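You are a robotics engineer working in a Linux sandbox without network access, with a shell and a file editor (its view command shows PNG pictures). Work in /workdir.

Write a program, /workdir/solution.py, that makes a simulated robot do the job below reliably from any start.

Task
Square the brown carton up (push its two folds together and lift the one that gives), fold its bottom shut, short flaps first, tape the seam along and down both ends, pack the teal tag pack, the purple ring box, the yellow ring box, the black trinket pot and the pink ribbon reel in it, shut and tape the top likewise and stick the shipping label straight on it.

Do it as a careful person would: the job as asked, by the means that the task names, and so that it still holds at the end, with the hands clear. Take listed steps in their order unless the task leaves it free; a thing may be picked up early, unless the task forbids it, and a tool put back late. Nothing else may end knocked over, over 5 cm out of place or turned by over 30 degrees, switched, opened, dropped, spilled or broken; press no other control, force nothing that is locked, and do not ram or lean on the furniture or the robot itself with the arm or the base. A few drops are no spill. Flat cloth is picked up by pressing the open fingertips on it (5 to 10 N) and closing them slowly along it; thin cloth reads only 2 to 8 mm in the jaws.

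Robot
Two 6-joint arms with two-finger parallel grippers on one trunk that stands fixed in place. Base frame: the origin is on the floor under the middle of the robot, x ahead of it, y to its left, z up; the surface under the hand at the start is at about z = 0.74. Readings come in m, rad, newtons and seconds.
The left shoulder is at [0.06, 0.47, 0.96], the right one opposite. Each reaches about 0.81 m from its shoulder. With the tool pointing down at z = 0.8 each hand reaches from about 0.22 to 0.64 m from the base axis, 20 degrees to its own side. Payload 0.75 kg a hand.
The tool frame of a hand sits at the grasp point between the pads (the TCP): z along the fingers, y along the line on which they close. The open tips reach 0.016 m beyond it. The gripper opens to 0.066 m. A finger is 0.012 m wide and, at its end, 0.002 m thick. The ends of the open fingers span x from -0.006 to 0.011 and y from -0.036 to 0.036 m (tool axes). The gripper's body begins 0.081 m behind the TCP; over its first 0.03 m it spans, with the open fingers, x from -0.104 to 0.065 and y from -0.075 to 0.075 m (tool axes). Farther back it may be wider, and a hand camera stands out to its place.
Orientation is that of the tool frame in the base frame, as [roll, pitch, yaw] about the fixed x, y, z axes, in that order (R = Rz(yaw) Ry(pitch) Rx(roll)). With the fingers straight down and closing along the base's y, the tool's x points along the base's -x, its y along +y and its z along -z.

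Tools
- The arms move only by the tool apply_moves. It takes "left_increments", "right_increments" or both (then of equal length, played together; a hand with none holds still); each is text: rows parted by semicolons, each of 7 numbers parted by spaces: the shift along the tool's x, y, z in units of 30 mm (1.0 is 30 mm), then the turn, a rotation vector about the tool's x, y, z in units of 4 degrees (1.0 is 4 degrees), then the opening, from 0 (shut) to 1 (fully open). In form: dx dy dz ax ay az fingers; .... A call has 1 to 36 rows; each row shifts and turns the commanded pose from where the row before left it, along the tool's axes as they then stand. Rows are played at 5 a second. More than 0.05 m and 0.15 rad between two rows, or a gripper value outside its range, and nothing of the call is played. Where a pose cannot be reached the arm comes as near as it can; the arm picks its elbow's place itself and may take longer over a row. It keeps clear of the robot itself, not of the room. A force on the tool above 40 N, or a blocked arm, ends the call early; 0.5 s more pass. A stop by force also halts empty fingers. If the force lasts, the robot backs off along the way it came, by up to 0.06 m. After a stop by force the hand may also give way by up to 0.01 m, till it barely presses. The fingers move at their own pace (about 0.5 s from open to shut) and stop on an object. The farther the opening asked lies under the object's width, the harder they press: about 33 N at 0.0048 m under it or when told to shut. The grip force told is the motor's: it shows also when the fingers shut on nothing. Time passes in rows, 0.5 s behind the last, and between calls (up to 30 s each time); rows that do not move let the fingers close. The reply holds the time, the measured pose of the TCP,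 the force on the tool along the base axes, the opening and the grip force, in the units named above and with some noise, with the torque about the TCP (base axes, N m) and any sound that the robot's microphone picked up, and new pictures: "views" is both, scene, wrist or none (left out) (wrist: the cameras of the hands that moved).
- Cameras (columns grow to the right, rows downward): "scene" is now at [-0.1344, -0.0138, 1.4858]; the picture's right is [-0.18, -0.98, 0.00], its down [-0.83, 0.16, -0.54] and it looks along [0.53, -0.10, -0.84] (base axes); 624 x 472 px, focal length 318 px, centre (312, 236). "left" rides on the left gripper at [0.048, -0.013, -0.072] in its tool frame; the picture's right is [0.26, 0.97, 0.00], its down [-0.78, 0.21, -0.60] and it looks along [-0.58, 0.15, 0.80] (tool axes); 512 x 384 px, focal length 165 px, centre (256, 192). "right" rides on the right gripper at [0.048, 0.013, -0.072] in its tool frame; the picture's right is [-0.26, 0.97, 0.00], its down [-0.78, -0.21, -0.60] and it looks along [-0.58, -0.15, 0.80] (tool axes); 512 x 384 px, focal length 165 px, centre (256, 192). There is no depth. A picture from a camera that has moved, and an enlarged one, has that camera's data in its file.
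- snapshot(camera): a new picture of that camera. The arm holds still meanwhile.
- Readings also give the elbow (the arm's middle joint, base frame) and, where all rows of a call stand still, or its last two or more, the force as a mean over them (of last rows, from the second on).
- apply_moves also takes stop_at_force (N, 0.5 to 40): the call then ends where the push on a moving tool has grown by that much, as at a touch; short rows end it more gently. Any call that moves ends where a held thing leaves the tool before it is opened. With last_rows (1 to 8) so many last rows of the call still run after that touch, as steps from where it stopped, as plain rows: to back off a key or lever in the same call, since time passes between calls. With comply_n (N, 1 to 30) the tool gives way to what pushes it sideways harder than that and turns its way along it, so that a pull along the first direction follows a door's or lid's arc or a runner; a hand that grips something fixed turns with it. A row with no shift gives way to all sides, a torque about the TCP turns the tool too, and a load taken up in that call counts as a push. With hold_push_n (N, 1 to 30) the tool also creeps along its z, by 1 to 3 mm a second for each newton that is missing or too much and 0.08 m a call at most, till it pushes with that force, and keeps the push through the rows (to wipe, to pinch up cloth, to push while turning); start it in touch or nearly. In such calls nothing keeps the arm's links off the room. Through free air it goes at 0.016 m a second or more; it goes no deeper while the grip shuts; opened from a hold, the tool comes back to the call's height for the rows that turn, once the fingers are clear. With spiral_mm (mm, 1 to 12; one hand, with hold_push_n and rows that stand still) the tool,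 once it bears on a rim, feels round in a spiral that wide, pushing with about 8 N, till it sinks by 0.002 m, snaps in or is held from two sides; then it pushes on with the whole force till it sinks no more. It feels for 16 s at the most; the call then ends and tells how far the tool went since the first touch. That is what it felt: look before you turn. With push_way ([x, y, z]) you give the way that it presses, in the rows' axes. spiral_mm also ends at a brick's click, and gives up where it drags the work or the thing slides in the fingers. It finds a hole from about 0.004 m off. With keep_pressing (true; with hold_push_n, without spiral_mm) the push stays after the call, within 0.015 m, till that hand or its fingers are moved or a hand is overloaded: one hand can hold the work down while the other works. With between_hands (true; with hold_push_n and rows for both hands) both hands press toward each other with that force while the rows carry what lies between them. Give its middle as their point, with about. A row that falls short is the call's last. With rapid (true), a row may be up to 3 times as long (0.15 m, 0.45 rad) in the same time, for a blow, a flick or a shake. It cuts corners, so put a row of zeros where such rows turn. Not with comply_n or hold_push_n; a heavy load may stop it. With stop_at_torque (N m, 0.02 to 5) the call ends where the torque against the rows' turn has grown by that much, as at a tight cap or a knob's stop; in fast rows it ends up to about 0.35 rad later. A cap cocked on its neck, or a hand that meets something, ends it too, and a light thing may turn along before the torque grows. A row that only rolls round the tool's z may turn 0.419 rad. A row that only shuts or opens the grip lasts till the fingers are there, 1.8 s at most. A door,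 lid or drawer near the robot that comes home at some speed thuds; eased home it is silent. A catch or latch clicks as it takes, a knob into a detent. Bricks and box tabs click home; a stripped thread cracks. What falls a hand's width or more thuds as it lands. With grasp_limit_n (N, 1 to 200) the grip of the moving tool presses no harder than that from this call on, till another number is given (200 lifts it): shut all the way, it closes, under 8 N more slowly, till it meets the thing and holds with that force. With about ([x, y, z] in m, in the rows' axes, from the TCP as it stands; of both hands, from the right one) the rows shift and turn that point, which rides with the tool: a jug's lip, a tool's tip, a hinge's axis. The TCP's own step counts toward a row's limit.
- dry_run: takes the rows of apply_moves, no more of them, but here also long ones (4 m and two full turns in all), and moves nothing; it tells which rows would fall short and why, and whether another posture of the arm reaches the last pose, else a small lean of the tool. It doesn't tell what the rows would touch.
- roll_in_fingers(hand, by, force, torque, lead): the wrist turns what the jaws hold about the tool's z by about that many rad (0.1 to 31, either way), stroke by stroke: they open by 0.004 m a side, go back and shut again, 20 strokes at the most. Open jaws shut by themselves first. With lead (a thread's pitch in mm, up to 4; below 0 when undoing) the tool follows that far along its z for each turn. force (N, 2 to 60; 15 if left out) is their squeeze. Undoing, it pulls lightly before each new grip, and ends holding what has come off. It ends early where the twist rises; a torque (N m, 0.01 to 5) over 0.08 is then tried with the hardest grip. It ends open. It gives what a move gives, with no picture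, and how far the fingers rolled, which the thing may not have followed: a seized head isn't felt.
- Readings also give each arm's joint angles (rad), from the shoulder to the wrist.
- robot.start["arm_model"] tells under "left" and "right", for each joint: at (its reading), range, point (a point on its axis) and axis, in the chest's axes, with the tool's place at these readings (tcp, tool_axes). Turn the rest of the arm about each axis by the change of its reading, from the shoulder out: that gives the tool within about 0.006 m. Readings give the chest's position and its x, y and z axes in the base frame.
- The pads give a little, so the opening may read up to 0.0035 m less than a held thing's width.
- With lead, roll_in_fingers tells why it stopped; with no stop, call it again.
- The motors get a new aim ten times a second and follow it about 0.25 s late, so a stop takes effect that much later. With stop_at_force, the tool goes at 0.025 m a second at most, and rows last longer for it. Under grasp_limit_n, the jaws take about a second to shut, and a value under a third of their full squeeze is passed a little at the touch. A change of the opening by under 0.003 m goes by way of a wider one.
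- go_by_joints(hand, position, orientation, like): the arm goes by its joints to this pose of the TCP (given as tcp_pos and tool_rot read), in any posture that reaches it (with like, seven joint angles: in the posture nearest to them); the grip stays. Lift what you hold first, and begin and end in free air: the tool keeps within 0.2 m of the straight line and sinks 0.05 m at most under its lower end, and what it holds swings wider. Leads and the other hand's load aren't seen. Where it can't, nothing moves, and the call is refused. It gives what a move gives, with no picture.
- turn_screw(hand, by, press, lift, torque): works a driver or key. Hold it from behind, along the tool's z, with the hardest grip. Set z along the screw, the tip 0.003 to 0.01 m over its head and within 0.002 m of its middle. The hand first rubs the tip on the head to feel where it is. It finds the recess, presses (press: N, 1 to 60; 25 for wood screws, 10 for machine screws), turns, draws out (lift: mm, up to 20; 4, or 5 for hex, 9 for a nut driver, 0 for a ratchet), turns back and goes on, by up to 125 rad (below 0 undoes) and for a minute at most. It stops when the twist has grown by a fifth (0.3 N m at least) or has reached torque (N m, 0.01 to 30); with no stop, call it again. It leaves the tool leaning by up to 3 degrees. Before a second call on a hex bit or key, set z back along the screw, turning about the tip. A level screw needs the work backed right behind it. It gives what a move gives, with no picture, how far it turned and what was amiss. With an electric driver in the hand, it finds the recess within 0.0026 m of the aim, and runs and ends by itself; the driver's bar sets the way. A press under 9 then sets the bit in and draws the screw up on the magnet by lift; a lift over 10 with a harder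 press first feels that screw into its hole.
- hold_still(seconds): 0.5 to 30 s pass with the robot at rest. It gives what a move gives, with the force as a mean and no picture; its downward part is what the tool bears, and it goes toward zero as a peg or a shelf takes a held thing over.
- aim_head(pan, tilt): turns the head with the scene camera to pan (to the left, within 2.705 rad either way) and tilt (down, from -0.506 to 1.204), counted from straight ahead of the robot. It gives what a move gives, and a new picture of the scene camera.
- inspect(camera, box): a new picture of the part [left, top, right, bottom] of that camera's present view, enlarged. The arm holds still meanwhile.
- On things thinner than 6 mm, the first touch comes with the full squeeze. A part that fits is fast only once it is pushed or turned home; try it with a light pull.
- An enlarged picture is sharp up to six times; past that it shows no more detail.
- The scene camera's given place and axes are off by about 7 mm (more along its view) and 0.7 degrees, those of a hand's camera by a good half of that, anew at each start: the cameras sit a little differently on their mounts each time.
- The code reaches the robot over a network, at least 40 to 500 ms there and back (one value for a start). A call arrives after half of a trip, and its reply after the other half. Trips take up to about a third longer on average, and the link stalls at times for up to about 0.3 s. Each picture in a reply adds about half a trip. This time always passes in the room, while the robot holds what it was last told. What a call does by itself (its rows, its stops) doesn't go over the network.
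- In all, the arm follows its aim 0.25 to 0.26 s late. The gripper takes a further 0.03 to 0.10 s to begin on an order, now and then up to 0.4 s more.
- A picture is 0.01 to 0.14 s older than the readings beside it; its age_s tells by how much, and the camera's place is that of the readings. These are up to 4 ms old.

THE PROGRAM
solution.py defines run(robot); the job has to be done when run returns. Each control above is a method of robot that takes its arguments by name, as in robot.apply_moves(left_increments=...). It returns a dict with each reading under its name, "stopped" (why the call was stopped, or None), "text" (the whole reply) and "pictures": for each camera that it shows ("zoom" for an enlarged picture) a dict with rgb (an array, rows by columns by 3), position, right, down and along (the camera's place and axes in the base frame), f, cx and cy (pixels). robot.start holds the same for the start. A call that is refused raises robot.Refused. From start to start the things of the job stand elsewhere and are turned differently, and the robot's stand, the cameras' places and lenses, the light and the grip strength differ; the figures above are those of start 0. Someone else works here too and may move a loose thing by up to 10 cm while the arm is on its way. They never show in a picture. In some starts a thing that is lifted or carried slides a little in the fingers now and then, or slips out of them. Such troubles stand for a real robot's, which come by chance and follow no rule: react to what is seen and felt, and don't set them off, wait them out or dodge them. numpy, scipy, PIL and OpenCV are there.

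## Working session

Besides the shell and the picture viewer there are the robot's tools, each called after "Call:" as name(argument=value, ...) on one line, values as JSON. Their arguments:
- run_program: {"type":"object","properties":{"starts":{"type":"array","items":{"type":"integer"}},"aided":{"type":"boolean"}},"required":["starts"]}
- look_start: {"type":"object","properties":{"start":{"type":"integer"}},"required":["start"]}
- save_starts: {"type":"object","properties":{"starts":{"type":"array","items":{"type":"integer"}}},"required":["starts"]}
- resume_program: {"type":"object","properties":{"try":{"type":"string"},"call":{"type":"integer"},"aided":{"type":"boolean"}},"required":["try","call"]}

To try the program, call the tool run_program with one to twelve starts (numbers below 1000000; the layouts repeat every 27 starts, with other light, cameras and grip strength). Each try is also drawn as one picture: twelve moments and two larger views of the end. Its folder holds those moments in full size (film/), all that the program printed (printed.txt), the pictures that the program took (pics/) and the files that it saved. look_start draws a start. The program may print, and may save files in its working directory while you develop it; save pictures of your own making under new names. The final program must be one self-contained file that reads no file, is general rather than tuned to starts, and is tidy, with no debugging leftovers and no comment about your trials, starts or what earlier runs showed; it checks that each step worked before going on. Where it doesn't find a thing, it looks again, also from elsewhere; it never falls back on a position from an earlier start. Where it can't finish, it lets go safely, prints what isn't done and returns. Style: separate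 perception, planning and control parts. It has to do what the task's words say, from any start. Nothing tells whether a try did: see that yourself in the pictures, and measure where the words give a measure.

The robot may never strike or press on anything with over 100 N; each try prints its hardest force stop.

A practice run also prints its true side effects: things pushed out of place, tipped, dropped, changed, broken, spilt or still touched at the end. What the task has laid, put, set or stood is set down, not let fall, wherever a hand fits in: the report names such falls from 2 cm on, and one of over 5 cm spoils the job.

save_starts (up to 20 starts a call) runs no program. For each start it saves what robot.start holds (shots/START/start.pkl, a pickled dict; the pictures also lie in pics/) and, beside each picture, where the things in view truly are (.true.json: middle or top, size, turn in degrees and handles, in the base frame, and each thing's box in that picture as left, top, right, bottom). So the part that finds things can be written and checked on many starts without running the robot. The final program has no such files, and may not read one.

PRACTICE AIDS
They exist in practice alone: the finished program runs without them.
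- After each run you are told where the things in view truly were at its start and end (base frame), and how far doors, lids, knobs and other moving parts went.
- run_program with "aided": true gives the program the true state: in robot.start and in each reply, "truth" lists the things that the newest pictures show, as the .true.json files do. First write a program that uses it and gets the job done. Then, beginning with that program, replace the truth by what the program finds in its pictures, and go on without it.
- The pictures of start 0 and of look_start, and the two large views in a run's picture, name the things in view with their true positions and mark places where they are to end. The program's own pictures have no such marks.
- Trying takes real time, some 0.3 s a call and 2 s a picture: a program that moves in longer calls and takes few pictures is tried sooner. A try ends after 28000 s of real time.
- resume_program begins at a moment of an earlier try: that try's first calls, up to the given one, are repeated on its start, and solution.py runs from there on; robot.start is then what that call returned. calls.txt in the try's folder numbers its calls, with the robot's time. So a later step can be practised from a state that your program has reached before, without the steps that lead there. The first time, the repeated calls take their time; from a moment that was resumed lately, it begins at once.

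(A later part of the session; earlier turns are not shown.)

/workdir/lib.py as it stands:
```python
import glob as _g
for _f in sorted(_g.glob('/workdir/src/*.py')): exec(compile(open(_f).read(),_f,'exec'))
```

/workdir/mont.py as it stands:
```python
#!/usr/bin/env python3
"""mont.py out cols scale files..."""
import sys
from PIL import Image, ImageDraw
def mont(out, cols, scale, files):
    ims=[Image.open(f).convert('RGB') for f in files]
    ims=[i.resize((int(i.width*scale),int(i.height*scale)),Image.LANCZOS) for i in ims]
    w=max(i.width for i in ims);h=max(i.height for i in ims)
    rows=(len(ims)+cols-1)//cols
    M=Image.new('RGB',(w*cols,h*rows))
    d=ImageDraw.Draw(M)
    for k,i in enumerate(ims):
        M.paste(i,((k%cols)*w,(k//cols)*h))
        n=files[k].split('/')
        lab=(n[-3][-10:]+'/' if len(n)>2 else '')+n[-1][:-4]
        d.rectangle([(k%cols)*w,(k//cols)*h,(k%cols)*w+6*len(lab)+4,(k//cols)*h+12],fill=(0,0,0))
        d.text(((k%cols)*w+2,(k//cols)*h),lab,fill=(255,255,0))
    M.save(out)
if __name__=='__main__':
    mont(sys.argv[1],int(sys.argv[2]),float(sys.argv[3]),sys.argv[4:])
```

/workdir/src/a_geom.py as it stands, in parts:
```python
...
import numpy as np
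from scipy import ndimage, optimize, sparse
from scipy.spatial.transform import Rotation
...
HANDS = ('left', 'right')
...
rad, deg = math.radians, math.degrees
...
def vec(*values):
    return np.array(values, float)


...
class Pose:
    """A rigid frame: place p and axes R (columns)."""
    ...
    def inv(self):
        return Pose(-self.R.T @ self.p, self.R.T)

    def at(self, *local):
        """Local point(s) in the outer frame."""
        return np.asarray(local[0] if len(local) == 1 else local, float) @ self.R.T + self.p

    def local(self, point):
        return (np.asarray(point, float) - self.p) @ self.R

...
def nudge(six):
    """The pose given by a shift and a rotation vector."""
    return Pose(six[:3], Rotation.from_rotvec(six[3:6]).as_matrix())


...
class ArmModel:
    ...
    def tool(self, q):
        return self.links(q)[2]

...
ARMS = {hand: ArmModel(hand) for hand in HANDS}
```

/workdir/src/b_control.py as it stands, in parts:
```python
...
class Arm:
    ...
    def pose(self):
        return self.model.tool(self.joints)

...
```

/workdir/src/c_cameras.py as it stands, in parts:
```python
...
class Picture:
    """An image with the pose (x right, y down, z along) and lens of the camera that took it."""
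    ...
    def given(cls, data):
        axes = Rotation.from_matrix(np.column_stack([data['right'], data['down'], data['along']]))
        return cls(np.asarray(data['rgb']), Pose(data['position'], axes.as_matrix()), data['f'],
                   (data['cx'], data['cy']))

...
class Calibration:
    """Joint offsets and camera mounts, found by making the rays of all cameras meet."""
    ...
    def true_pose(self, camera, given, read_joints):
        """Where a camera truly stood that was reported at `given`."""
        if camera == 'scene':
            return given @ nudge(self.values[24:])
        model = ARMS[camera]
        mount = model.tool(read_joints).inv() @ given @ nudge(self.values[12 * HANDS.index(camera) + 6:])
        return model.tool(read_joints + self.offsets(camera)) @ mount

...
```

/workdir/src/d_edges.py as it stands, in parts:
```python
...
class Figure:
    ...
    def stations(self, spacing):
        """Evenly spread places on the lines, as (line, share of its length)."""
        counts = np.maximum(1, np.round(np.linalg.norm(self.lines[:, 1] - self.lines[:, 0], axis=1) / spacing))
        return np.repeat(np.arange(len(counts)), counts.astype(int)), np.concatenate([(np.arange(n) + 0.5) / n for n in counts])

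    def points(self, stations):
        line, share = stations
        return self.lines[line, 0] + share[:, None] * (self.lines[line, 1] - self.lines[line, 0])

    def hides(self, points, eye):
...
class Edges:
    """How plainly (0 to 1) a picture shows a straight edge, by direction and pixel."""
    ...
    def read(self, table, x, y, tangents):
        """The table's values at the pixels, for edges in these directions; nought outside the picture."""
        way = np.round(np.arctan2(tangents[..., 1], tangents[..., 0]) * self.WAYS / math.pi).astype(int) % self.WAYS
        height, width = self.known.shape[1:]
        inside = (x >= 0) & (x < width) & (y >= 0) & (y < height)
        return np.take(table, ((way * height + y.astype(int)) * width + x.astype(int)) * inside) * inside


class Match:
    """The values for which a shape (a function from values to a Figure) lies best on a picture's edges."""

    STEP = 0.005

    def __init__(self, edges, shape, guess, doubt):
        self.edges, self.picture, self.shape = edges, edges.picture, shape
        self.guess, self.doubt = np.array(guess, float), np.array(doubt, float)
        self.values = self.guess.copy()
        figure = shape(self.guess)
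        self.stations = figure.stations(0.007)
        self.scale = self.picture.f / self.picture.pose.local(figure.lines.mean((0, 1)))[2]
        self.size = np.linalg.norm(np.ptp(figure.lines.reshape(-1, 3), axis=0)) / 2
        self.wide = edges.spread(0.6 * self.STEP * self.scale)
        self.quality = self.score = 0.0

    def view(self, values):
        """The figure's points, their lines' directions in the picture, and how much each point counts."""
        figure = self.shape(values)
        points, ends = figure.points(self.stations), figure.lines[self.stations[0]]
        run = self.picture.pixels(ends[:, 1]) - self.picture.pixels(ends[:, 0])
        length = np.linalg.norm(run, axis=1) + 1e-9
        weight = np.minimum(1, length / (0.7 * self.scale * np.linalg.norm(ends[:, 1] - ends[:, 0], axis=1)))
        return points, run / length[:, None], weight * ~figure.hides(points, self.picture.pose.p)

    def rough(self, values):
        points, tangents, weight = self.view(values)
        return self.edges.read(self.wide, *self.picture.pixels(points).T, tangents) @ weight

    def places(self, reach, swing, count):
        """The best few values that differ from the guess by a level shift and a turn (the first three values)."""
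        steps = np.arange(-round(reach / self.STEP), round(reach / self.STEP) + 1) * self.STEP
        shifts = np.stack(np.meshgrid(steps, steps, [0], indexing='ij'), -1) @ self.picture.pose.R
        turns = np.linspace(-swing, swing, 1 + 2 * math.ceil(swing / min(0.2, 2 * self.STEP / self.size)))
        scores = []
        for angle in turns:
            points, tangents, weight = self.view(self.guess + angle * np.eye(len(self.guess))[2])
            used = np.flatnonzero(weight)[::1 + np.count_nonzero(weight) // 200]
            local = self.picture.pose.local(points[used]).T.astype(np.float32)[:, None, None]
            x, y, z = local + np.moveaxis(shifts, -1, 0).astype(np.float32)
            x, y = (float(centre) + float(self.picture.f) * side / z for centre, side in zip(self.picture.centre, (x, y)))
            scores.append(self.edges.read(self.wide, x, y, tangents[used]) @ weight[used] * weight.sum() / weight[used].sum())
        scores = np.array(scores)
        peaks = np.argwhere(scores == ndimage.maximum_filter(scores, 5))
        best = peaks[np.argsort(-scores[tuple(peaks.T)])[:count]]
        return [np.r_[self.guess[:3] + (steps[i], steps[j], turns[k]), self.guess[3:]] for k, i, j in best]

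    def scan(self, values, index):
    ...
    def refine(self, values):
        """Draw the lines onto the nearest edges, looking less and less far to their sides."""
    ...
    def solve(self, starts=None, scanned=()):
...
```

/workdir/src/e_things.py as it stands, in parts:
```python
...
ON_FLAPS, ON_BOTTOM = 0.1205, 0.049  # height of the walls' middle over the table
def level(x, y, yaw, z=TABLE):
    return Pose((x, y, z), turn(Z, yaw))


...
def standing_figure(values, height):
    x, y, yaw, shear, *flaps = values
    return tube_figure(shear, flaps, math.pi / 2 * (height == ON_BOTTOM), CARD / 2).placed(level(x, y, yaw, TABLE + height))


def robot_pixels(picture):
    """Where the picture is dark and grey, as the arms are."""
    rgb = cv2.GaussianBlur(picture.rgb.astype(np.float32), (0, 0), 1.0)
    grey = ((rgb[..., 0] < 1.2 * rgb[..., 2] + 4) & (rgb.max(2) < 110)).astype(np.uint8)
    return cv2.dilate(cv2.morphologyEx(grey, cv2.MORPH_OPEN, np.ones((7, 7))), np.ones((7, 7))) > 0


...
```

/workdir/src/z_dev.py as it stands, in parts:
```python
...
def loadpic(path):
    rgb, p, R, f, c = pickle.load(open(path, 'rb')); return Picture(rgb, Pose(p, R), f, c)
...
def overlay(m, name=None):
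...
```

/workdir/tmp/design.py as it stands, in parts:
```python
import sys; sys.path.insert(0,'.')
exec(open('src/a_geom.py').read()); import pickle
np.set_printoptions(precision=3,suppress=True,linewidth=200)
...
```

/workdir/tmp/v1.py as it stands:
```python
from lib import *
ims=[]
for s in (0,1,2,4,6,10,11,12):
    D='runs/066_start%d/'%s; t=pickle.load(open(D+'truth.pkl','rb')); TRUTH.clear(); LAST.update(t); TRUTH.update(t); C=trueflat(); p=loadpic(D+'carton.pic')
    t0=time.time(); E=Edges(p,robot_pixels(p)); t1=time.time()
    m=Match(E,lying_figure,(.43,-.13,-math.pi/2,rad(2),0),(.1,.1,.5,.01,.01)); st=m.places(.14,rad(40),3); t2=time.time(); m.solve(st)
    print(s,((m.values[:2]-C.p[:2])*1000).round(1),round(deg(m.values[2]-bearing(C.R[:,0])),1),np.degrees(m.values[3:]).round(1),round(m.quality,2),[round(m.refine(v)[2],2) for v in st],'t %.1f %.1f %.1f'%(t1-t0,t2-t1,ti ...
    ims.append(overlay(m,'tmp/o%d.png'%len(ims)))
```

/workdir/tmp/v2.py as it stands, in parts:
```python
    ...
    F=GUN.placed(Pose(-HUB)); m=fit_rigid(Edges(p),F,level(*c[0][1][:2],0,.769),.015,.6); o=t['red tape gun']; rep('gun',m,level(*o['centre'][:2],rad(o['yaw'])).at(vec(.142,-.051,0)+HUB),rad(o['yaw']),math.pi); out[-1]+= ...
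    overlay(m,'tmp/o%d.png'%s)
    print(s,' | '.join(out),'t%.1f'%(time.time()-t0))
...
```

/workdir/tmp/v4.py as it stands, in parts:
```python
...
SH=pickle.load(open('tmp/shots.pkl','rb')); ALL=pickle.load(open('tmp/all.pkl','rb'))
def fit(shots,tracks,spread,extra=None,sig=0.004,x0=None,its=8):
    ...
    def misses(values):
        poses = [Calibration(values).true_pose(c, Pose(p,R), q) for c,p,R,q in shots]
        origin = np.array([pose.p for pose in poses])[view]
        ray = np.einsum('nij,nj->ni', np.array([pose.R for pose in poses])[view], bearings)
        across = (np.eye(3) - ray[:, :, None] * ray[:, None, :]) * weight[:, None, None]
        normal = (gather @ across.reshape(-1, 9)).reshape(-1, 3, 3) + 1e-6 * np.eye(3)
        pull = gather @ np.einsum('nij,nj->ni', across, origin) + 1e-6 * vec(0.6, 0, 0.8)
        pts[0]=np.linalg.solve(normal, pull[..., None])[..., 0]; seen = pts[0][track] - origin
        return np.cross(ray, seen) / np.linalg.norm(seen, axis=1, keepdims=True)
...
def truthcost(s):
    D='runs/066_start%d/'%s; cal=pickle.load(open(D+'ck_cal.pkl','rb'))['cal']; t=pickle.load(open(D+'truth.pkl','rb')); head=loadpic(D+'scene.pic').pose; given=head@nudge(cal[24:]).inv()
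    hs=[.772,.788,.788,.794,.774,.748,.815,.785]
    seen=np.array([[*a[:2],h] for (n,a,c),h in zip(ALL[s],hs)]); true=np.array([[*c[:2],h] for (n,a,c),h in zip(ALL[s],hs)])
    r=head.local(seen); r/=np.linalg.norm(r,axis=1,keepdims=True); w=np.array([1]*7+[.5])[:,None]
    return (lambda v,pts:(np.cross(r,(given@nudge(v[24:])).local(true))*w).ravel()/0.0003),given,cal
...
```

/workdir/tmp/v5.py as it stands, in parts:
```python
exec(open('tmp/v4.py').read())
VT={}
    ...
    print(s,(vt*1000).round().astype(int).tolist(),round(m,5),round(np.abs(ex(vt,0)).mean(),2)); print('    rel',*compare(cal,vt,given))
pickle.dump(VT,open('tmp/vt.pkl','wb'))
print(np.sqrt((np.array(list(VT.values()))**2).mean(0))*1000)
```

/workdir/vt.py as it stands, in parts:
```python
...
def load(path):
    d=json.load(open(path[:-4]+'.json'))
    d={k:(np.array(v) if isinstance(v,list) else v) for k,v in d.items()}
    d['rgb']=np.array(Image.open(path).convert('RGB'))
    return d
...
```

```bash
cd /workdir && cat > tmp/v6.py <<'E'
exec(open('tmp/v4.py').read())
VT=pickle.load(open('tmp/vt.pkl','rb'))
def fit2(s,pin,sp,sig=0.002):
    d=SH[s]; shots=d['shots']; ex,given,cal=truthcost(s); view,track,flat=d['tracks']
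    cam=np.array([('left','right','scene').index(c) for c,*_ in shots])[view]
    D='runs/066_start%d/'%s; head=loadpic(D+'scene.pic').pose; hs=[.772,.788,.788,.794,.774,.748,.815,.785]
    seen=np.array([[*a[:2],h] for (n,a,c),h in zip(ALL[s],hs)]); true=np.array([[*c[:2],h] for (n,a,c),h in zip(ALL[s],hs)]); r=head.local(seen); r=r[:,:2]/r[:,2:]
    def lens(fl,L): return fl*(1+L[...,0:1]+L[...,3:4]*(fl**2).sum(1,keepdims=True))+L[...,1:3]
    def ex(v):
        l=(given@nudge(v[24:30])).local(true); return ((lens(r,v[38:42])-l[:,:2]/l[:,2:])*np.array([1]*7+[.5])[:,None]).ravel()/0.0003
    gather = sparse.csr_matrix((np.ones(len(track)), (track, np.arange(len(track))))); weight = np.ones(len(track))
    mounts=[None if q is None else ARMS[c].tool(q).inv()@Pose(p,R) for c,p,R,q in shots]
    spread=np.r_[Calibration.SPREAD,np.tile(sp,3)]
    def misses(v):
        fl=lens(flat,v[30:].reshape(3,4)[cam]); bearings = np.c_[fl, np.ones(len(flat))] / np.sqrt(1 + (fl ** 2).sum(1, keepdims=True))
        poses=[]
        for (c,p,R,q),m in zip(shots,mounts):
            if q is None: poses.append(Pose(p,R)@nudge(v[24:30])); continue
            k=12*HANDS.index(c); poses.append(ARMS[c].tool(q+v[k:k+6])@m@nudge(v[k+6:k+12]))
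        origin = np.array([pose.p for pose in poses])[view]
        ray = np.einsum('nij,nj->ni', np.array([pose.R for pose in poses])[view], bearings)
        across = (np.eye(3) - ray[:, :, None] * ray[:, None, :]) * weight[:, None, None]
        normal = (gather @ across.reshape(-1, 9)).reshape(-1, 3, 3) + 1e-6 * np.eye(3)
        pull = gather @ np.einsum('nij,nj->ni', across, origin) + 1e-6 * vec(0.6, 0, 0.8)
        seen=np.linalg.solve(normal, pull[..., None])[track,:, 0] - origin
        return np.cross(ray, seen) / np.linalg.norm(seen, axis=1, keepdims=True)
    def costs(v): return np.r_[(misses(v) * np.sqrt(weight)[:, None]).ravel() / sig, v / spread, ex(v) if pin else []]
    v=np.r_[VT[s],np.zeros(12)]
    for _ in range(5):
        miss = np.linalg.norm(misses(v), axis=1); weight = 1 / (1 + (miss / (2 * np.median(miss))) ** 2)
        now = costs(v); slopes = np.transpose([(costs(v + step) - now) / 1e-7 for step in 1e-7 * np.eye(len(v))])
        v = v - np.linalg.lstsq(slopes, now, rcond=None)[0]
    return v,np.median(np.linalg.norm(misses(v), axis=1)),np.abs(ex(v)).mean()
np.set_printoptions(precision=1)
for s in SH:
    for pin in (1,0):
        v,m,e=fit2(s,pin,[.01,.005,.005,.005]); print(s,pin,(v[:30]*1000).round().astype(int).tolist(),*(v[30:].reshape(3,4)*1000),round(m,5),round(e,2))
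E
python3 - < tmp/v6.py; grep -h '"f"' runs/066_start*/pics/000_{scene,left,right}.json | tr -d '\n'; for f in runs/066_start{0,1,4,11}/pics/000_{scene,left}.json; do cat $f | tr -d ' \n' | grep -o '"f.*'; done
```

```text
0 1 [20, 1, -7, -51, 15, 22, -1, 3, -3, -7, 3, 4, -13, -3, -3, 36, 16, 7, 3, -1, -7, -7, 7, 5, -6, 0, -1, -2, -2, -14] [2.1 2.8 2.  0.5] [-1.5 -0.  -2.3 -0.3] [ 0.  -3.6  2.6 -0.1] 0.00073 0.64
0 0 [21, 0, -9, -51, 16, 23, 0, 3, -3, -7, 3, 5, -15, -5, -5, 35, 17, 6, 3, -1, -6, -7, 7, 5, -5, 3, -1, 2, -7, -14] [2.5 1.3 2.7 1.1] [ 0.3 -0.  -1.3  0.1] [0.4 1.1 2.3 0.7] 0.0007 4.07
1 1 [-7, -4, 8, 26, -4, -10, 1, 2, -2, -6, -1, -2, -4, -3, 5, 22, -37, 97, 4, -4, -3, -3, -6, 3, 6, 3, 3, 8, 4, 8] [-5.3 -0.2 -1.3 -2.3] [ 2.4 -0.8  2.1  1. ] [ 2.4 -7.  -1.1 -1.2] 0.00071 1.06
1 0 [-2, -5, 8, 26, -3, -10, 1, 2, -2, -6, -1, -2, -1, -1, 1, 20, -36, 95, 3, -3, -2, -1, -7, 2, 0, 1, 2, 10, -1, 0] [-2.7 -0.9 -1.5 -1.2] [ 4.5  1.1  0.8 -0.9] [-2.6  0.2 -0.7 -0.3] 0.00063 8.05
2 1 [5, 2, -5, -21, 6, -9, -4, 3, -1, 1, 0, 0, 5, -1, 4, -26, 6, -69, -1, -2, 4, 1, -3, -8, -2, 5, 3, -10, 4, 1] [ 1.7 -0.4  1.3  0.1] [-2.  -1.2 -0.4 -2.6] [-9.  -3.2 -1.5 -2.3] 0.00076 0.84
2 0 [1, 4, -8, -20, 5, -8, -4, 4, -1, 1, 0, 0, 2, -2, 7, -25, 6, -67, 0, -2, 4, 0, -2, -8, 1, 8, 5, -6, 2, 5] [ 0.2 -0.1 -0.6 -0.7] [-1.4 -1.8 -0.  -1.6] [-9.5 -0.9  1.   0.2] 0.00069 6.55
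4 1 [-3, 5, -5, 23, 26, -30, -1, -2, -1, -5, 0, -3, -8, -4, 4, 37, -14, 13, 2, -6, -3, 1, -1, 0, 3, 5, 2, 3, 5, -15] [-6.3  0.2 -5.1 -1.4] [ 2.  -0.3  2.3  1. ] [-4.8 -7.6  3.3  3.4] 0.00089 1.13
4 0 [4, 1, 2, 22, 28, -33, -2, -3, -1, -5, 0, -2, 1, -4, 1, 36, -14, 12, 2, -5, -2, 3, -2, -1, 1, 7, 2, 3, -3, -23] [-1.  -1.  -0.3  0.3] [1.6 0.7 1.9 0.3] [-2.3 -2.1  1.2  0.2] 0.00068 17.42
6 1 [-11, 1, -2, 25, 2, -1, -1, 1, -4, 3, -2, -1, 7, -1, -2, -20, -11, -9, 3, 3, -7, 1, 1, -1, -2, -6, -6, -8, -4, 0] [-0.2  1.2  0.4 -1. ] [-5.2  0.1  0.8  1.3] [ 5.1 -3.7 -2.1  0.9] 0.00061 0.52
6 0 [-7, 0, -4, 25, 3, 0, -1, 0, -3, 2, -2, -1, 7, -2, -5, -22, -10, -11, 3, 3, -5, 1, 1, -1, -2, -6, -6, -4, -9, -3] [1.6 0.7 0.8 0.3] [-1.1  0.7  1.3  1. ] [ 5.6  0.4 -0.8  0.4] 0.00054 5.59
10 1 [11, -4, -2, -46, -6, 24, -2, -2, -6, 7, 0, 3, -6, -8, 8, 18, -4, -6, 3, 6, 2, 4, -2, -3, 4, -7, 5, -4, -8, 1] [ 2.5  0.4  3.3 -0.6] [-2.1 -2.6 -2.5 -0.8] [ 1.8 -4.5  1.2  3.4] 0.00071 0.68
10 0 [10, -2, -9, -45, -4, 28, 0, -1, -6, 7, 0, 3, -12, -10, 8, 18, -3, -6, 3, 5, 2, 4, -2, -3, 1, -3, 1, 1, -7, 6] [ 1.7 -1.2  1.9  0. ] [-0.9 -3.  -0.8 -0. ] [-2.1 -0.2 -1.   0.2] 0.00071 6.74
11 1 [12, 5, -10, -12, 32, 29, 3, 0, 9, 1, -9, -5, 6, 0, 3, -22, 5, -6, 0, 1, 0, -8, 1, 0, 0, -10, 3, -11, 2, 8] [ 4.1 -3.2 -2.5  2.7] [ 0.4 -1.2  3.3  0.3] [ 1.8 -2.5  6.  -0.9] 0.00084 0.84
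11 0 [12, 2, 0, -14, 31, 23, 1, 0, 4, 2, -9, -5, 14, 3, 5, -21, 4, -5, 0, 2, 0, -8, 1, 1, 1, 1, 0, -11, -4, 5] [-0.7 -0.5  0.8  0.3] [-2.9 -0.7  0.6 -0.5] [-0.1  0.9 -0.4 -0.3] 0.00064 17.74
12 1 [31, -1, -5, -88, 13, -50, -2, 2, 7, -3, 1, -3, -3, 1, 2, -4, 21, -50, 3, -2, 0, -2, 5, -1, -2, -6, 7, -2, 2, 3] [1.8 1.6 0.4 1.4] [ 1.4  1.5  1.1 -1.5] [-4.7 -2.7  2.  -1.9] 0.00082 0.81
12 0 [26, 1, -6, -88, 11, -50, -2, 3, 8, -1, 2, -3, -6, 1, 6, -2, 20, -48, 3, -2, 0, -3, 6, 0, 2, 1, 5, 0, 0, 7] [ 0.2  1.3 -0.4 -0. ] [2.1 0.  0.6 1.4] [-9.2 -0.9 -0.1 -0.2] 0.00068 9.93
{"position": [-0.1344, -0.0138, 1.4858], "right": [-0.1844, -0.9828, 0.0], "down": [-0.8282, 0.1554, -0.5384], "along": [0.5292, -0.0993, -0.8427], "f": 317.6, "cx": 312.0, "cy": 236.0, "age_s": 0.039}{"position": [-0.1209, 0.0125, 1.5032], "right": [0.1443, -0.9895, 0.0], "down": [-0.6999, -0.1021, -0.7069], "along": [0.6995, 0.102, -0.7073], "f": 310.9, "cx": 312.0, "cy": 236.0, "age_s": 0.023}{"position": [-0.1301, -0.0196, 1.492], "right": [-0.2475, -0.9689, 0.0], "down": [-0.7712, 0.197, -0.6053], "along": [0.5865, -0.1498, -0.796], "f": 242.0, "cx": 312.0, "cy": 236.0, "age_s": 0.035}{"position": [-0.1196, 0.0124, 1.5055], "right": [0.1399, -0.9902, 0.0], "down": [-0.6826, -0.0964, -0.7244], "along": [0.7173, 0.1014, -0.6893], "f": 302.2, "cx": 312.0, "cy": 236.0, "age_s": 0.036}{"position": [-0.1388, -0.0271, 1.4851], "right": [-0.3696, -0.9292, 0.0], "down": [-0.7872, 0.3131, -0.5312], "along": [0.4936, -0.1963, -0.8472], "f": 255.6, "cx": 312.0, "cy": 236.0, "age_s": 0.028}{"position": [-0.1218, -0.01, 1.5013], "right": [-0.1163, -0.9932, 0.0], "down": [-0.7183, 0.0841, -0.6906], "along": [0.6859, -0.0803, -0.7232], "f": 273.5, "cx": 312.0, "cy": 236.0, "age_s": 0.035}{"position": [-0.1372, -0.012, 1.4827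], "right": [-0.1681, -0.9858, 0.0], "down": [-0.8528, 0.1454, -0.5017], "along": [0.4945, -0.0843, -0.8651], "f": 264.6, "cx": 312.0, "cy": 236.0, "age_s": 0.029}{"position": [-0.1357, -0.0201, 1.4859], "right": [-0.272, -0.9623, 0.0], "down": [-0.81, 0.2289, -0.5399], "along": [0.5196, -0.1468, -0.8417], "f": 261.0, "cx": 312.0, "cy": 236.0, "age_s": 0.035}{"position": [0.288, 0.0947, 1.0803], "right": [-0.2544, 0.967, 0.019], "down": [0.7838, 0.1946, 0.5898], "along": [0.5667, 0.165, -0.8073], "f": 165.0, "cx": 256.0, "cy": 192.0, "age_s": 0.053}{"position": [0.2721, 0.1393, 1.111], "right": [-0.2553, 0.9667, 0.0199], "down": [0.7842, 0.1951, 0.5891], "along": [0.5656, 0.166, -0.8079], "f": 165.0, "cx": 256.0, "cy": 192.0, "age_s": 0.045}{"position": [0.2253, 0.0808, 1.1314], "right": [-0.2548, 0.9667, 0.0215], "down": [0.7831, 0.1933, 0.5911], "along": [0.5672, 0.1675, -0.8063], "f": 165.0, "cx": 256.0, "cy": 192.0, "age_s": 0.045}{"position": [0.2701, 0.1387, 1.1197], "right": [-0.2519, 0.9676, 0.0191], "down": [0.7852, 0.1927, 0.5885], "along": [0.5658, 0.1632, -0.8082], "f": 165.0, "cx": 256.0, "cy": 192.0, "age_s": 0.042}{"position": [0.2866, 0.0995, 1.1134], "right": [-0.2533, 0.9672, 0.0214], "down": [0.784, 0.1922, 0.5903], "along": [0.5668, 0.1663, -0.8069], "f": 165.0, "cx": 256.0, "cy": 192.0, "age_s": 0.047}{"position": [0.2834, 0.1117, 1.1226], "right": [-0.2536, 0.9671, 0.0209], "down": [0.7842, 0.1929, 0.5898], "along": [0.5664, 0.166, -0.8073], "f": 165.0, "cx": 256.0, "cy": 192.0, "age_s": 0.047}{"position": [0.307, 0.2084, 1.1036], "right": [-0.2549, 0.9669, 0.0175], "down": [0.7854, 0.1964, 0.587], "along": [0.5641, 0.1633, -0.8094], "f": 165.0, "cx": 256.0, "cy": 192.0, "age_s": 0.04}{"position": [0.2658, 0.1552, 1.123], "right": [-0.2561, 0.9665,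 0.0195], "down": [0.7846, 0.1961, 0.5881], "along": [0.5646, 0.1659, -0.8085], "f": 165.0, "cx": 256.0, "cy": 192.0, "age_s": 0.029}{"position": [0.322, -0.1813, 1.0945], "right": [0.2507, 0.9679, -0.0172], "down": [0.7857, -0.193, 0.5878], "along": [0.5655, -0.1609, -0.8089], "f": 165.0, "cx": 256.0, "cy": 192.0, "age_s": 0.034}{"position": [0.2912, -0.0849, 1.0896], "right": [0.2498, 0.9681, -0.0195], "down": [0.7847, -0.1906, 0.5899], "along": [0.5673, -0.1627, -0.8073], "f": 165.0, "cx": 256.0, "cy": 192.0, "age_s": 0.04}{"position": [0.2157, -0.1079, 1.1453], "right": [0.2493, 0.9682, -0.0206], "down": [0.7834, -0.1891, 0.592], "along": [0.5693, -0.1637, -0.8056], "f": 165.0, "cx": 256.0, "cy": 192.0, "age_s": 0.046}{"position": [0.3319, -0.1616, 1.059], "right": [0.2513, 0.9677, -0.0175], "down": [0.7865, -0.1935, 0.5866], "along": [0.5643, -0.1612, -0.8097], "f": 165.0, "cx": 256.0, "cy": 192.0, "age_s": 0.041}{"position": [0.3231, -0.1797, 1.0446], "right": [0.2527, 0.9674, -0.0176], "down": [0.7854, -0.1945, 0.5877], "along": [0.5651, -0.1624, -0.8089], "f": 165.0, "cx": 256.0, "cy": 192.0, "age_s": 0.044}{"position": [0.3272, -0.1689, 1.0452], "right": [0.2507, 0.9679, -0.0179], "down": [0.7861, -0.1928, 0.5873], "along": [0.5649, -0.1613, -0.8092], "f": 165.0, "cx": 256.0, "cy": 192.0, "age_s": 0.022}{"position": [0.2888, -0.0936, 1.0687], "right": [0.2496, 0.9682, -0.0215], "down": [0.7853, -0.1894, 0.5894], "along": [0.5665, -0.164, -0.8075], "f": 165.0, "cx": 256.0, "cy": 192.0, "age_s": 0.023}{"position": [0.3434, -0.1272, 1.0489], "right": [0.2481, 0.9685, -0.0192], "down": [0.7872, -0.19, 0.5868], "along": [0.5647, -0.1608, -0.8095], "f": 165.0, "cx": 256.0, "cy": 192.0, "age_s": 0.038}"f":317.6,"cx":312.0,"cy":236.0,"age_s":0.039}
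"f":165.0,"cx":256.0,"cy":192.0,"age_s":0.053}
"f":310.9,"cx":312.0,"cy":236.0,"age_s":0.023}
"f":165.0,"cx":256.0,"cy":192.0,"age_s":0.045}
"f":264.6,"cx":312.0,"cy":236.0,"age_s":0.029}
"f":165.0,"cx":256.0,"cy":192.0,"age_s":0.04}
"f":302.2,"cx":312.0,"cy":236.0,"age_s":0.036}
"f":165.0,"cx":256.0,"cy":192.0,"age_s":0.042}
```

```bash
cd /workdir && cat > tmp/v7.py <<'E'
exec(open('tmp/v4.py').read())
for s,d in SH.items():
    ex,given,cal=truthcost(s); t=pickle.load(open('runs/066_start%d/truth.pkl'%s,'rb'))
    v,m,pts=fit(d['shots'],d['tracks'],Calibration.SPREAD,None,x0=cal,its=2); out=[]
    n=np.bincount(d['tracks'][1])
    for name,z,half in (('shipping label',.815,(.034,.05)),('teal tag pack',.772,(.03,.016)),('pink ribbon reel',.774,(.017,.017)),('black work board',.748,(.095,.12)),('brown carton',.75,(.25,.115))):
        o=t[name]; l=level(*o['centre'][:2],rad(o['yaw']),z).local(pts); k=(np.abs(l[:,0])<half[0])&(np.abs(l[:,1])<half[1])&(np.abs(l[:,2])<.012)
        out.append('%s n%d %.1f'%(name.split()[-1],k.sum(),1000*np.median(l[k,2]) if k.any() else 99))
    print(s,*out,sep=' | ')
E
python3 - < tmp/v7.py 2>/dev/null
```

```text
0 | label n5 4.6 | pack n21 2.7 | reel n1 1.4 | board n2 7.2 | carton n4 4.4
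1 | label n1 1.4 | pack n9 -0.3 | reel n7 0.9 | board n2 -1.8 | carton n0 99.0
2 | label n5 1.2 | pack n0 99.0 | reel n2 2.0 | board n1 2.6 | carton n17 -3.9
4 | label n0 99.0 | pack n13 0.2 | reel n0 99.0 | board n9 0.0 | carton n10 1.5
6 | label n1 4.6 | pack n14 1.5 | reel n2 0.8 | board n2 0.5 | carton n9 4.6
10 | label n3 4.1 | pack n4 1.2 | reel n0 99.0 | board n0 99.0 | carton n2 3.6
11 | label n7 -2.6 | pack n10 -0.3 | reel n4 -0.7 | board n2 2.0 | carton n0 99.0
12 | label n10 -0.2 | pack n12 -0.6 | reel n1 -0.9 | board n0 99.0 | carton n5 0.3
```

```bash
cd /workdir
cat > tmp/v8.py <<'E'
from lib import *
import json
from PIL import Image
cal=Calibration(pickle.load(open('runs/020_start7/ck_cal.pkl','rb'))['cal'])
def pic(r,n):
    f='runs/%s_start7/pics/%s.png'%(r,n); j=json.load(open(f.replace('.png','.json'))); j['rgb']=np.array(Image.open(f).convert('RGB')); p=Picture.given(j); p.pose=cal.true_pose('scene',p.pose,None); return p
R=np.radians
cases=[('033','120_zoom',lying_figure,(.47,-.03,*R([-85,40,-10])),(.05,.05,.2,.15,.2),(3,4)),
 ('051','248_zoom',lambda v:standing_figure(v,ON_FLAPS),(.39,-.13,*R([6,88,-25,80,-45,80])),(.05,.05,.2,.03,.2,.2,.2,.2),(4,5,6,7)),
 ('052','292_zoom',lambda v:standing_figure(v,ON_FLAPS),(.33,-.07,*R([-6,88,90,90,90,90])),(.05,.05,.2,.03,.05,.01,.05,.01),()),
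 ('060','387_zoom',lambda v:standing_figure(v,ON_FLAPS),(.39,-.13,*R([6,88,90,90,90,90])),(.05,.05,.2,.03,.05,.01,.05,.01),()),
 ('061','435_zoom',lambda v:standing_figure(v,ON_BOTTOM),(.33,-.07,*R([-6,88,0,0,0,0])),(.05,.05,.2,.03,.1,.1,.1,.1),(4,5,6,7)),
 ('064','478_zoom',lambda v:standing_figure(v,ON_BOTTOM),(.33,-.17,*R([-6,88,-45,-20,-45,-20])),(.05,.05,.2,.03,.2,.2,.2,.2),(4,5,6,7)),
 ('065','717_zoom',lambda v:standing_figure(v,ON_BOTTOM),(.35,-.2,*R([-6,88,-45,-20,-45,-20])),(.05,.05,.2,.03,.2,.2,.2,.2),(4,5,6,7)),
 ('041','199_zoom',lambda v:standing_figure(v,ON_FLAPS),(.40,-.1,*R([0,130,-25,0,-25,-20])),(.05,.05,.2,.1,.1,.1,.1,.1),(3,4,5,6,7))]
for k,(r,n,sh,g,db,sc) in enumerate(cases):
    p=pic(r,n); t0=time.time(); m=Match(Edges(p,robot_pixels(p)),sh,g,db); st=m.places(.1,rad(20),3); t1=time.time(); m.solve(st,sc)
    print(r,m.values[:2],np.degrees(m.values[2:]).round(1),'q%.2f s%.0f'%(m.quality,m.score),[round(float(m.refine(v)[1])) for v in st],'t %.1f %.1f'%(t1-t0,time.time()-t1)); overlay(m,'tmp/o%d.png'%k)
E
python3 - < tmp/v8.py; python3 mont.py tmp/m.png 3 0.66 tmp/o{0,1,2,3,4,5,6,7}.png; grep -h "look\]" runs/033_start7/printed.txt; grep -h -- "-0.036" runs/051_start7/printed.txt|head -2; grep -h "R off" runs/052_start7/printed.txt; grep -h "^up\|^away" runs/064_start7/printed.txt runs/061_start7/printed.txt; grep -h "press\]" runs/032_start7/printed.txt
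```

```text
033 [ 0.4359 -0.0536] [-91.6  49.7  -9.6] q0.50 s92 [93, 55, 13] t 1.2 3.2
051 [ 0.3686 -0.111 ] [ -3.9  87.5   0.7  98.9 -54.  105.6] q0.76 s168 [118, 51, 69] t 0.6 4.3
052 [ 0.3697 -0.1045] [-3.6 86.8 89.7 90.  89.4 90. ] q0.63 s63 [63, 29, 29] t 0.5 1.3
060 [ 0.3694 -0.1094] [-3.6 87.1 89.2 90.  87.5 90. ] q0.57 s88 [88, 64, 6] t 0.6 1.5
061 [ 0.3631 -0.1126] [-0.9 90.6 -2.6  0.2 -0.6 -0.2] q0.65 s196 [194, 69, 68] t 0.7 5.4
064 [ 0.3633 -0.2201] [  0.1  91.8 -55.6 -26.3 -53.1 -34.8] q0.62 s175 [158, 64, 21] t 0.7 4.9
065 [ 0.363  -0.2293] [ -1.5  92.3 -60.4 -24.2 -50.5 -11.3] q0.58 s146 [115, 25, 6] t 0.6 3.5
041 [ 0.422  -0.0864] [ 11.8 134.2 -20.8   1.1 -20.1 -14.2] q0.61 s148 [127, 35, 16] t 0.4 4.0
[look] #100 l [ 0.314 -0.01   0.759] e[-2. -2. -1.] F[-4.  3. 19.] w0.0 | r [ 0.395 -0.243  0.879] e[-1. -3. -3.] F[-0. -1. -5.] w66.1 fbf=-1 lbf=-13 bw=130 lw=50 ([0.397, -0.052, 0.822], -91.0) 
-0.027 bw=92 fbf=-37 rbf=92 bbf=-55 lbf=100 lw=88 rw=88 [ 3. -2. -0.] [0. 1. 3.] 44.7 47.0 tipz -0.0367 [[0.374, -0.109, 0.901], 176.0]
-0.036 bw=92 fbf=-37 lbf=107 rbf=98 bbf=-55 lw=88 rw=88 [ 2. -1. -1.] [1. 0. 4.] 47.0 47.0 tipz -0.0442 [[0.374, -0.109, 0.901], 177.0]
R off rbf=90 rw=87 bbf=90 fbf=90 bw=93 lbf=90 lw=87 [ 0. -2. 24.] [-1.  0. -2.] [[0.376, -0.103, 0.901], 176.0]
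upbox [[0.367, -0.113, 0.74], [0.367, -0.113, 0.74], [0.367, -0.112, 0.74]] -1
upbox [[0.367, -0.111, 0.74], [0.367, -0.111, 0.74], [0.367, -0.111, 0.74], [0.367, -0.111, 0.74]] 0
up btf=-55 ftf=-54 bw=92 ltf=-26 bbf=90 fbf=90 lw=88 rtf=-33 lbf=90 [ 4. -4. -1.] [-1. -0. -3.] [[0.362, -0.219, 0.779], 0.0]
upbox [[0.366, -0.219, 0.74], [0.367, -0.219, 0.74], [0.367, -0.22, 0.74]] 0
upbox [[0.366, -0.22, 0.74], [0.368, -0.22, 0.74], [0.367, -0.221, 0.74], [0.367, -0.22, 0.74]] 1
upbox [[0.366, -0.22, 0.74], [0.368, -0.22, 0.74], [0.367, -0.221, 0.74], [0.367, -0.219, 0.74]] 1
upbox [[0.366, -0.22, 0.74], [0.368, -0.22, 0.74], [0.367, -0.221, 0.74], [0.367, -0.219, 0.74]] 1
upbox [[0.366, -0.22, 0.74], [0.368, -0.22, 0.74], [0.367, -0.221, 0.74], [0.367, -0.219, 0.74]] 1
up [ 0.  9. -4.] [ -1. -10.  -4.] {'centre': [0.383, -0.032, 0.916], 'yaw': 174.0, 'tilt': 88} bw=93 bbf=90 fbf=90 rbf=90 lbf=90 rw=88 lw=88
up [ 2.  6. -4.] [ 3. -9. -3.] {'centre': [0.369, -0.033, 0.871], 'yaw': -75.0, 'tilt': 90} bw=93 bbf=90 fbf=90 rbf=90 lbf=90 rw=87 lw=87
away [ 3. -3. -2.] [ 3.  0. -2.] {'centre': [0.364, -0.036, 0.787], 'yaw': -1.0, 'tilt': 90} bw=92 bbf=90 fbf=90 rw=88 lw=88 rbf=90 lbf=90
[press] #37 l [0.417 0.006 0.767] e[ 4. -3.  1.] F[-1.  3. 11.] w0.0 | r [ 0.428 -0.164  0.767] e[-0. -0. -1.] F[-1.  0. 13.] w0.3 lw=2 bw=178 ([0.379, -0.055, 0.818], -85.0) 
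```

View /workdir/tmp/m.png

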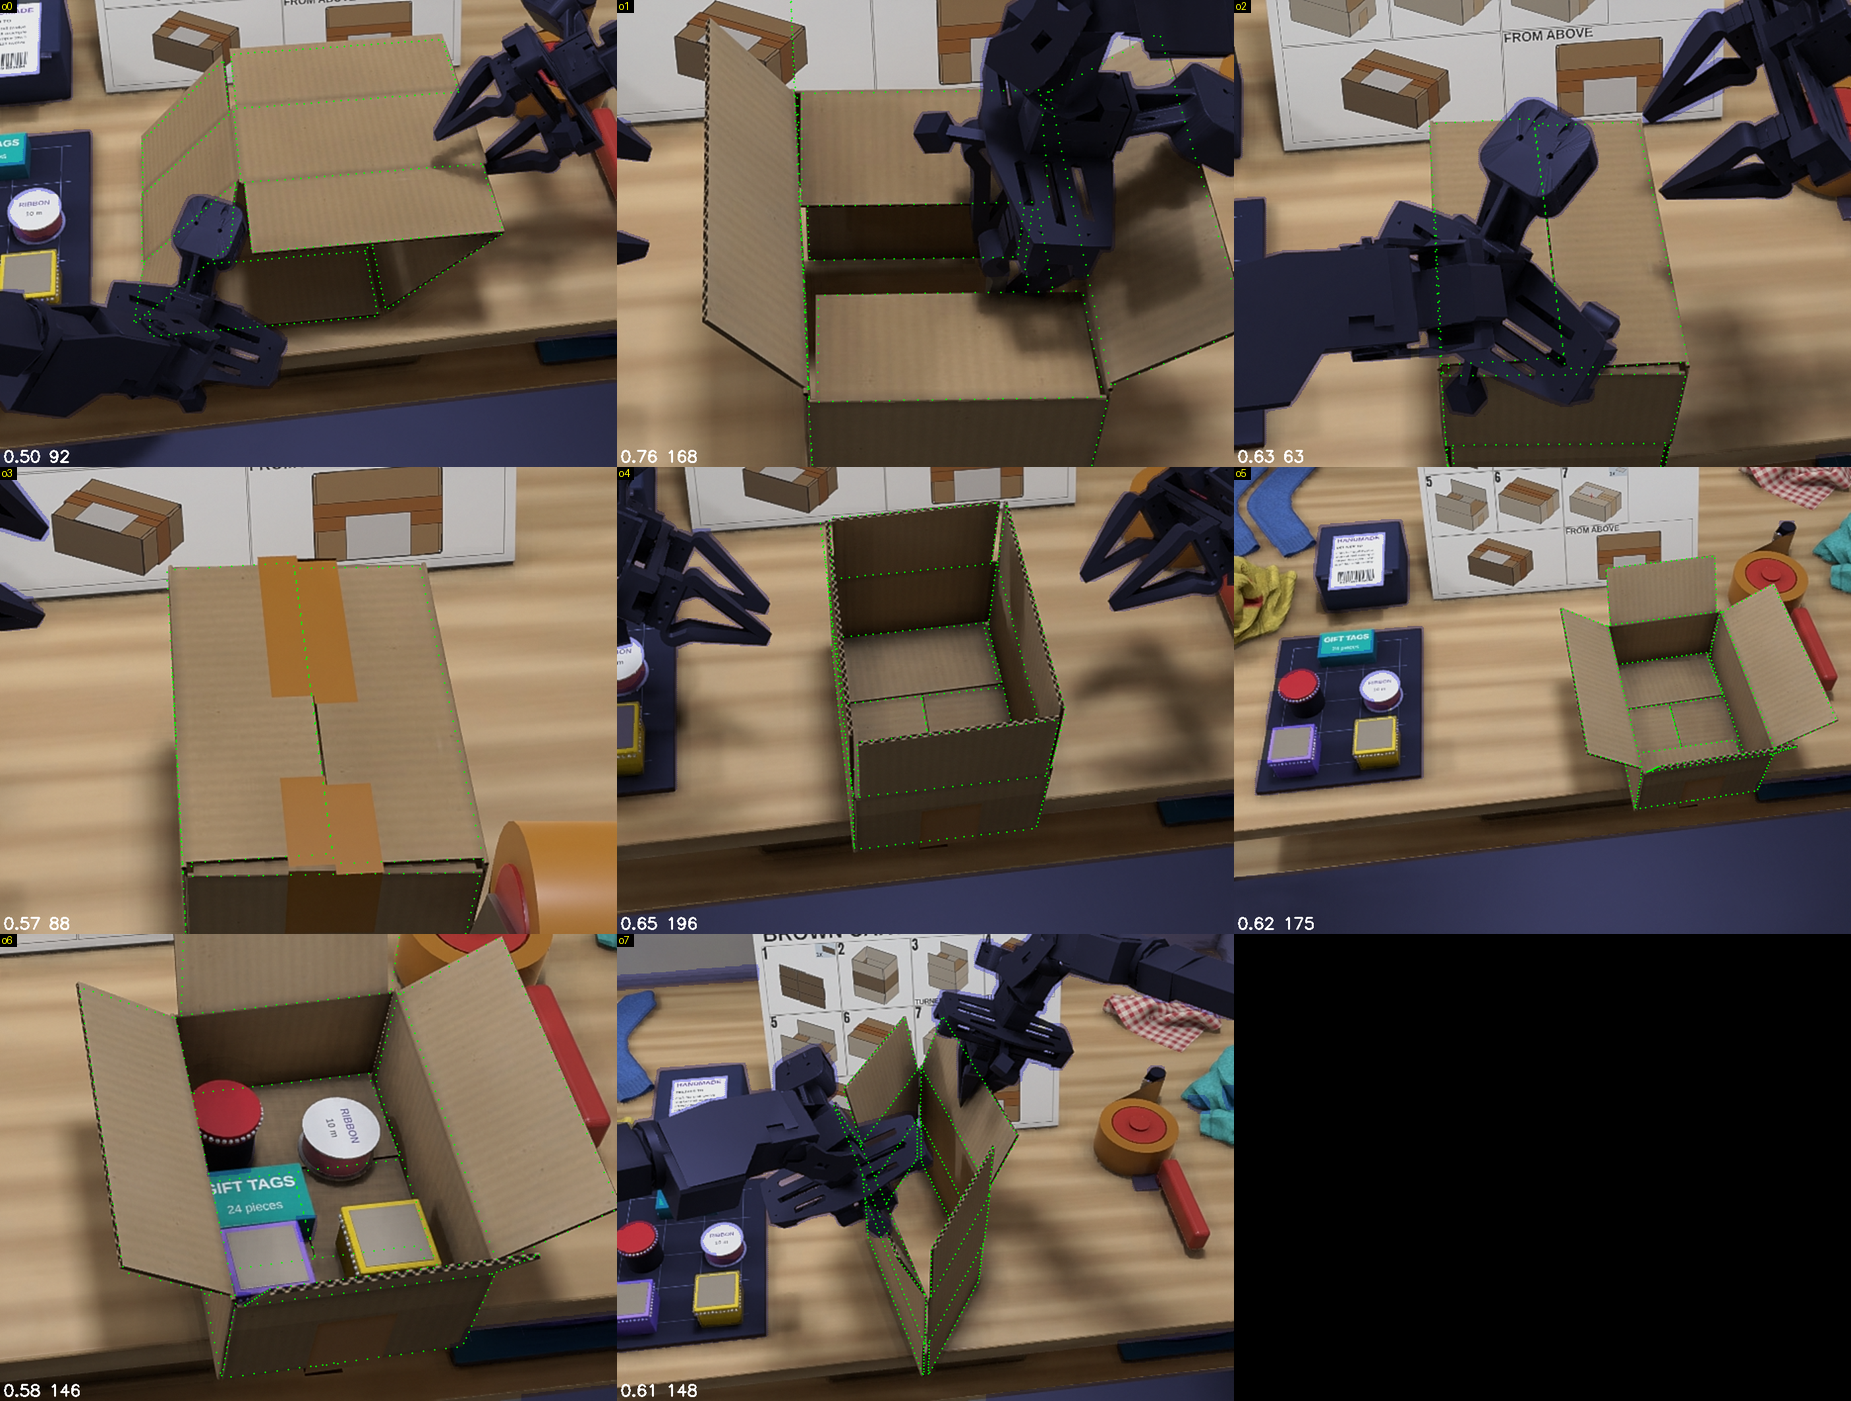

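```bash
cd /workdir && python3 - <<'E'
s=open('src/d_edges.py').read()
a=s.index("        length = np.linalg.norm(run, axis=1) + 1e-9"); b=s.index("    def rough(self")
s=s[:a]+'''        tangents = run / (np.linalg.norm(run, axis=1, keepdims=True) + 1e-9)
        seen = ~figure.hides(points, self.picture.pose.p)
        pixels = self.picture.pixels(points[seen]) / (self.SPACING * self.scale)
        pairs = spatial.cKDTree(np.c_[pixels, 2 * tangents[seen] ** 2]).query_pairs(0.7, output_type='ndarray')
        weight = np.zeros(len(points))
        weight[seen] = 1 / (1 + np.bincount(pairs.ravel(), minlength=seen.sum()))
        return points, tangents, weight

'''+s[b:]
s=s.replace("    STEP = 0.005\n","    STEP, SPACING = 0.005, 0.007\n").replace("figure.stations(0.007)","figure.stations(self.SPACING)")
s=s.replace("""        best = peaks[np.argsort(-scores[tuple(peaks.T)])[:count]]
        return [np.r_[self.guess[:3] + (steps[i], steps[j], turns[k]), self.guess[3:]] for k, i, j in best]""","""        best = peaks[np.argsort(-scores[tuple(peaks.T)])[:count]]
        return [np.r_[self.guess[:3] + (steps[i], steps[j], turns[k]), self.guess[3:]] for k, i, j in best
                if scores.max() - scores[k, i, j] <= 0.25 * abs(scores.max())]""")
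s=s.replace("how much each point counts.","how much each point counts.\n\n        Points that fall together in the picture share one count.\n        ")
open('src/d_edges.py','w').write(s)
s=open('src/a_geom.py').read().replace("optimize, sparse","optimize, sparse, spatial"); open('src/a_geom.py','w').write(s)
E
python3 - < tmp/v8.py; python3 - < tmp/v1.py | cut -c1-50; python3 - <<'E'
from lib import *
import json,glob
for s in range(14):
    t={}
    for f in glob.glob('shots/%d/pics/*.true.json'%s):
        j=json.load(open(f)); j=j if isinstance(j,list) else j.get('things',j)
        t.update({o['name']:o for o in j})
    def g(n): 
        o=t.get(n); return '%s %4d'%(np.round(o['centre'][:2],3),o.get('yaw',0)) if o else None
    b=t.get('black work board'); c=level(*b['centre'][:2],rad(b['yaw'])).at([[a*.1,d*.125,0] for a in (-1,1) for d in (-1,1)])
    print(s,'carton',g('brown carton'),'board',g('black work board'),'edge %.3f x %.3f %.3f'%(c[:,1].min(),c[:,0].min(),c[:,0].max()),'gun',g('red tape gun'),'label',g('shipping label'))
print(list(t))
E
```

```text
033 [ 0.436  -0.0537] [-91.7  49.7 -10.3] q0.49 s88 [89, 55] t 0.9 2.0
051 [ 0.3687 -0.1107] [ -4.4  87.7 -38.2  99.  -55.5 105.9] q0.74 s119 [92] t 0.9 1.9
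052 [ 0.3698 -0.1048] [-3.7 86.9 89.8 90.  89.7 90. ] q0.63 s48 [48] t 0.4 0.4
060 [ 0.3694 -0.1107] [-2.9 86.5 90.  90.  88.8 90. ] q0.56 s54 [54, 24] t 0.4 0.6
061 [ 0.3634 -0.113 ] [-0.9 91.3 -2.4  0.2 -0.4 -0.3] q0.64 s115 [115] t 0.4 1.4
064 [ 0.3632 -0.22  ] [  0.1  91.7 -55.5 -26.3 -53.2 -34.8] q0.63 s152 [139] t 0.7 1.4
065 [ 0.363  -0.2292] [ -1.1  92.1 -60.4 -23.9 -51.1 -33.7] q0.59 s131 [100] t 0.5 1.4
041 [ 0.4219 -0.0864] [ 11.7 134.2 -20.9   1.  -20.1 -14.4] q0.59 s109 [111] t 0.5 1.8
0 [ 0.4 -1.8] -0.2 [2.5 0.3] 0.64 [np.float64(0.64
1 [3.8 2.2] 0.5 [ 2.5 -0. ] 0.59 [np.float64(0.59)
2 [-2.1 -2.9] -0.4 [2.2 0.2] 0.61 [np.float64(0.61
4 [-1.5  6. ] 0.9 [2.4 0.1] 0.6 [np.float64(0.6)] 
6 [2.7 1. ] 0.1 [2.5 0.2] 0.59 [np.float64(0.59)] 
10 [-0.  -1.8] -0.4 [2.5 0. ] 0.59 [np.float64(0.5
11 [-7.3  3.5] 0.0 [2.2 0. ] 0.59 [np.float64(0.59
12 [-5.5 -2.5] -0.6 [2.  0.1] 0.6 [np.float64(0.6)
0 carton [ 0.386 -0.152]  -96 board [0.404 0.112]  -90 edge 0.012 x 0.279 0.529 gun None label [0.627 0.111]  -84
1 carton [ 0.441 -0.111]  -62 board [0.447 0.158]  -90 edge 0.058 x 0.322 0.572 gun None label [0.657 0.11 ]  -68
2 carton None board [0.381 0.154]  177 edge 0.024 x 0.275 0.487 gun None label [0.59  0.075]  -90
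3 carton [ 0.469 -0.17 ]  -78 board [0.342 0.122] -179 edge -0.005 x 0.240 0.444 gun None label [0.584 0.111]  -96
4 carton [ 0.434 -0.064]  -61 board [0.41 0.21]  -91 edge 0.108 x 0.283 0.537 gun None label [0.644 0.182]  -69
5 carton [ 0.475 -0.043] -119 board [0.404 0.212]  -90 edge 0.112 x 0.279 0.529 gun None label [0.597 0.226]  -97
6 carton None board [0.454 0.162]  -90 edge 0.062 x 0.329 0.579 gun None label [0.663 0.187]  -96
7 carton [ 0.419 -0.052]  -85 board [0.454 0.212]  -90 edge 0.112 x 0.329 0.579 gun None label [0.66  0.194]  -89
8 carton [ 0.396 -0.107] -109 board [0.4   0.211]  -91 edge 0.109 x 0.273 0.527 gun None label [0.59  0.169]  -91
9 carton [ 0.412 -0.042] -113 board [0.404 0.212]  -90 edge 0.112 x 0.279 0.529 gun None label [0.637 0.219]  -94
10 carton [ 0.37 -0.15]  -64 board [0.332 0.168]  176 edge 0.036 x 0.224 0.440 gun None label [0.57  0.075] -117Traceback (most recent call last):
  File "<stdin>", line 10, in <module>
TypeError: 'NoneType' object is not subscriptable
```

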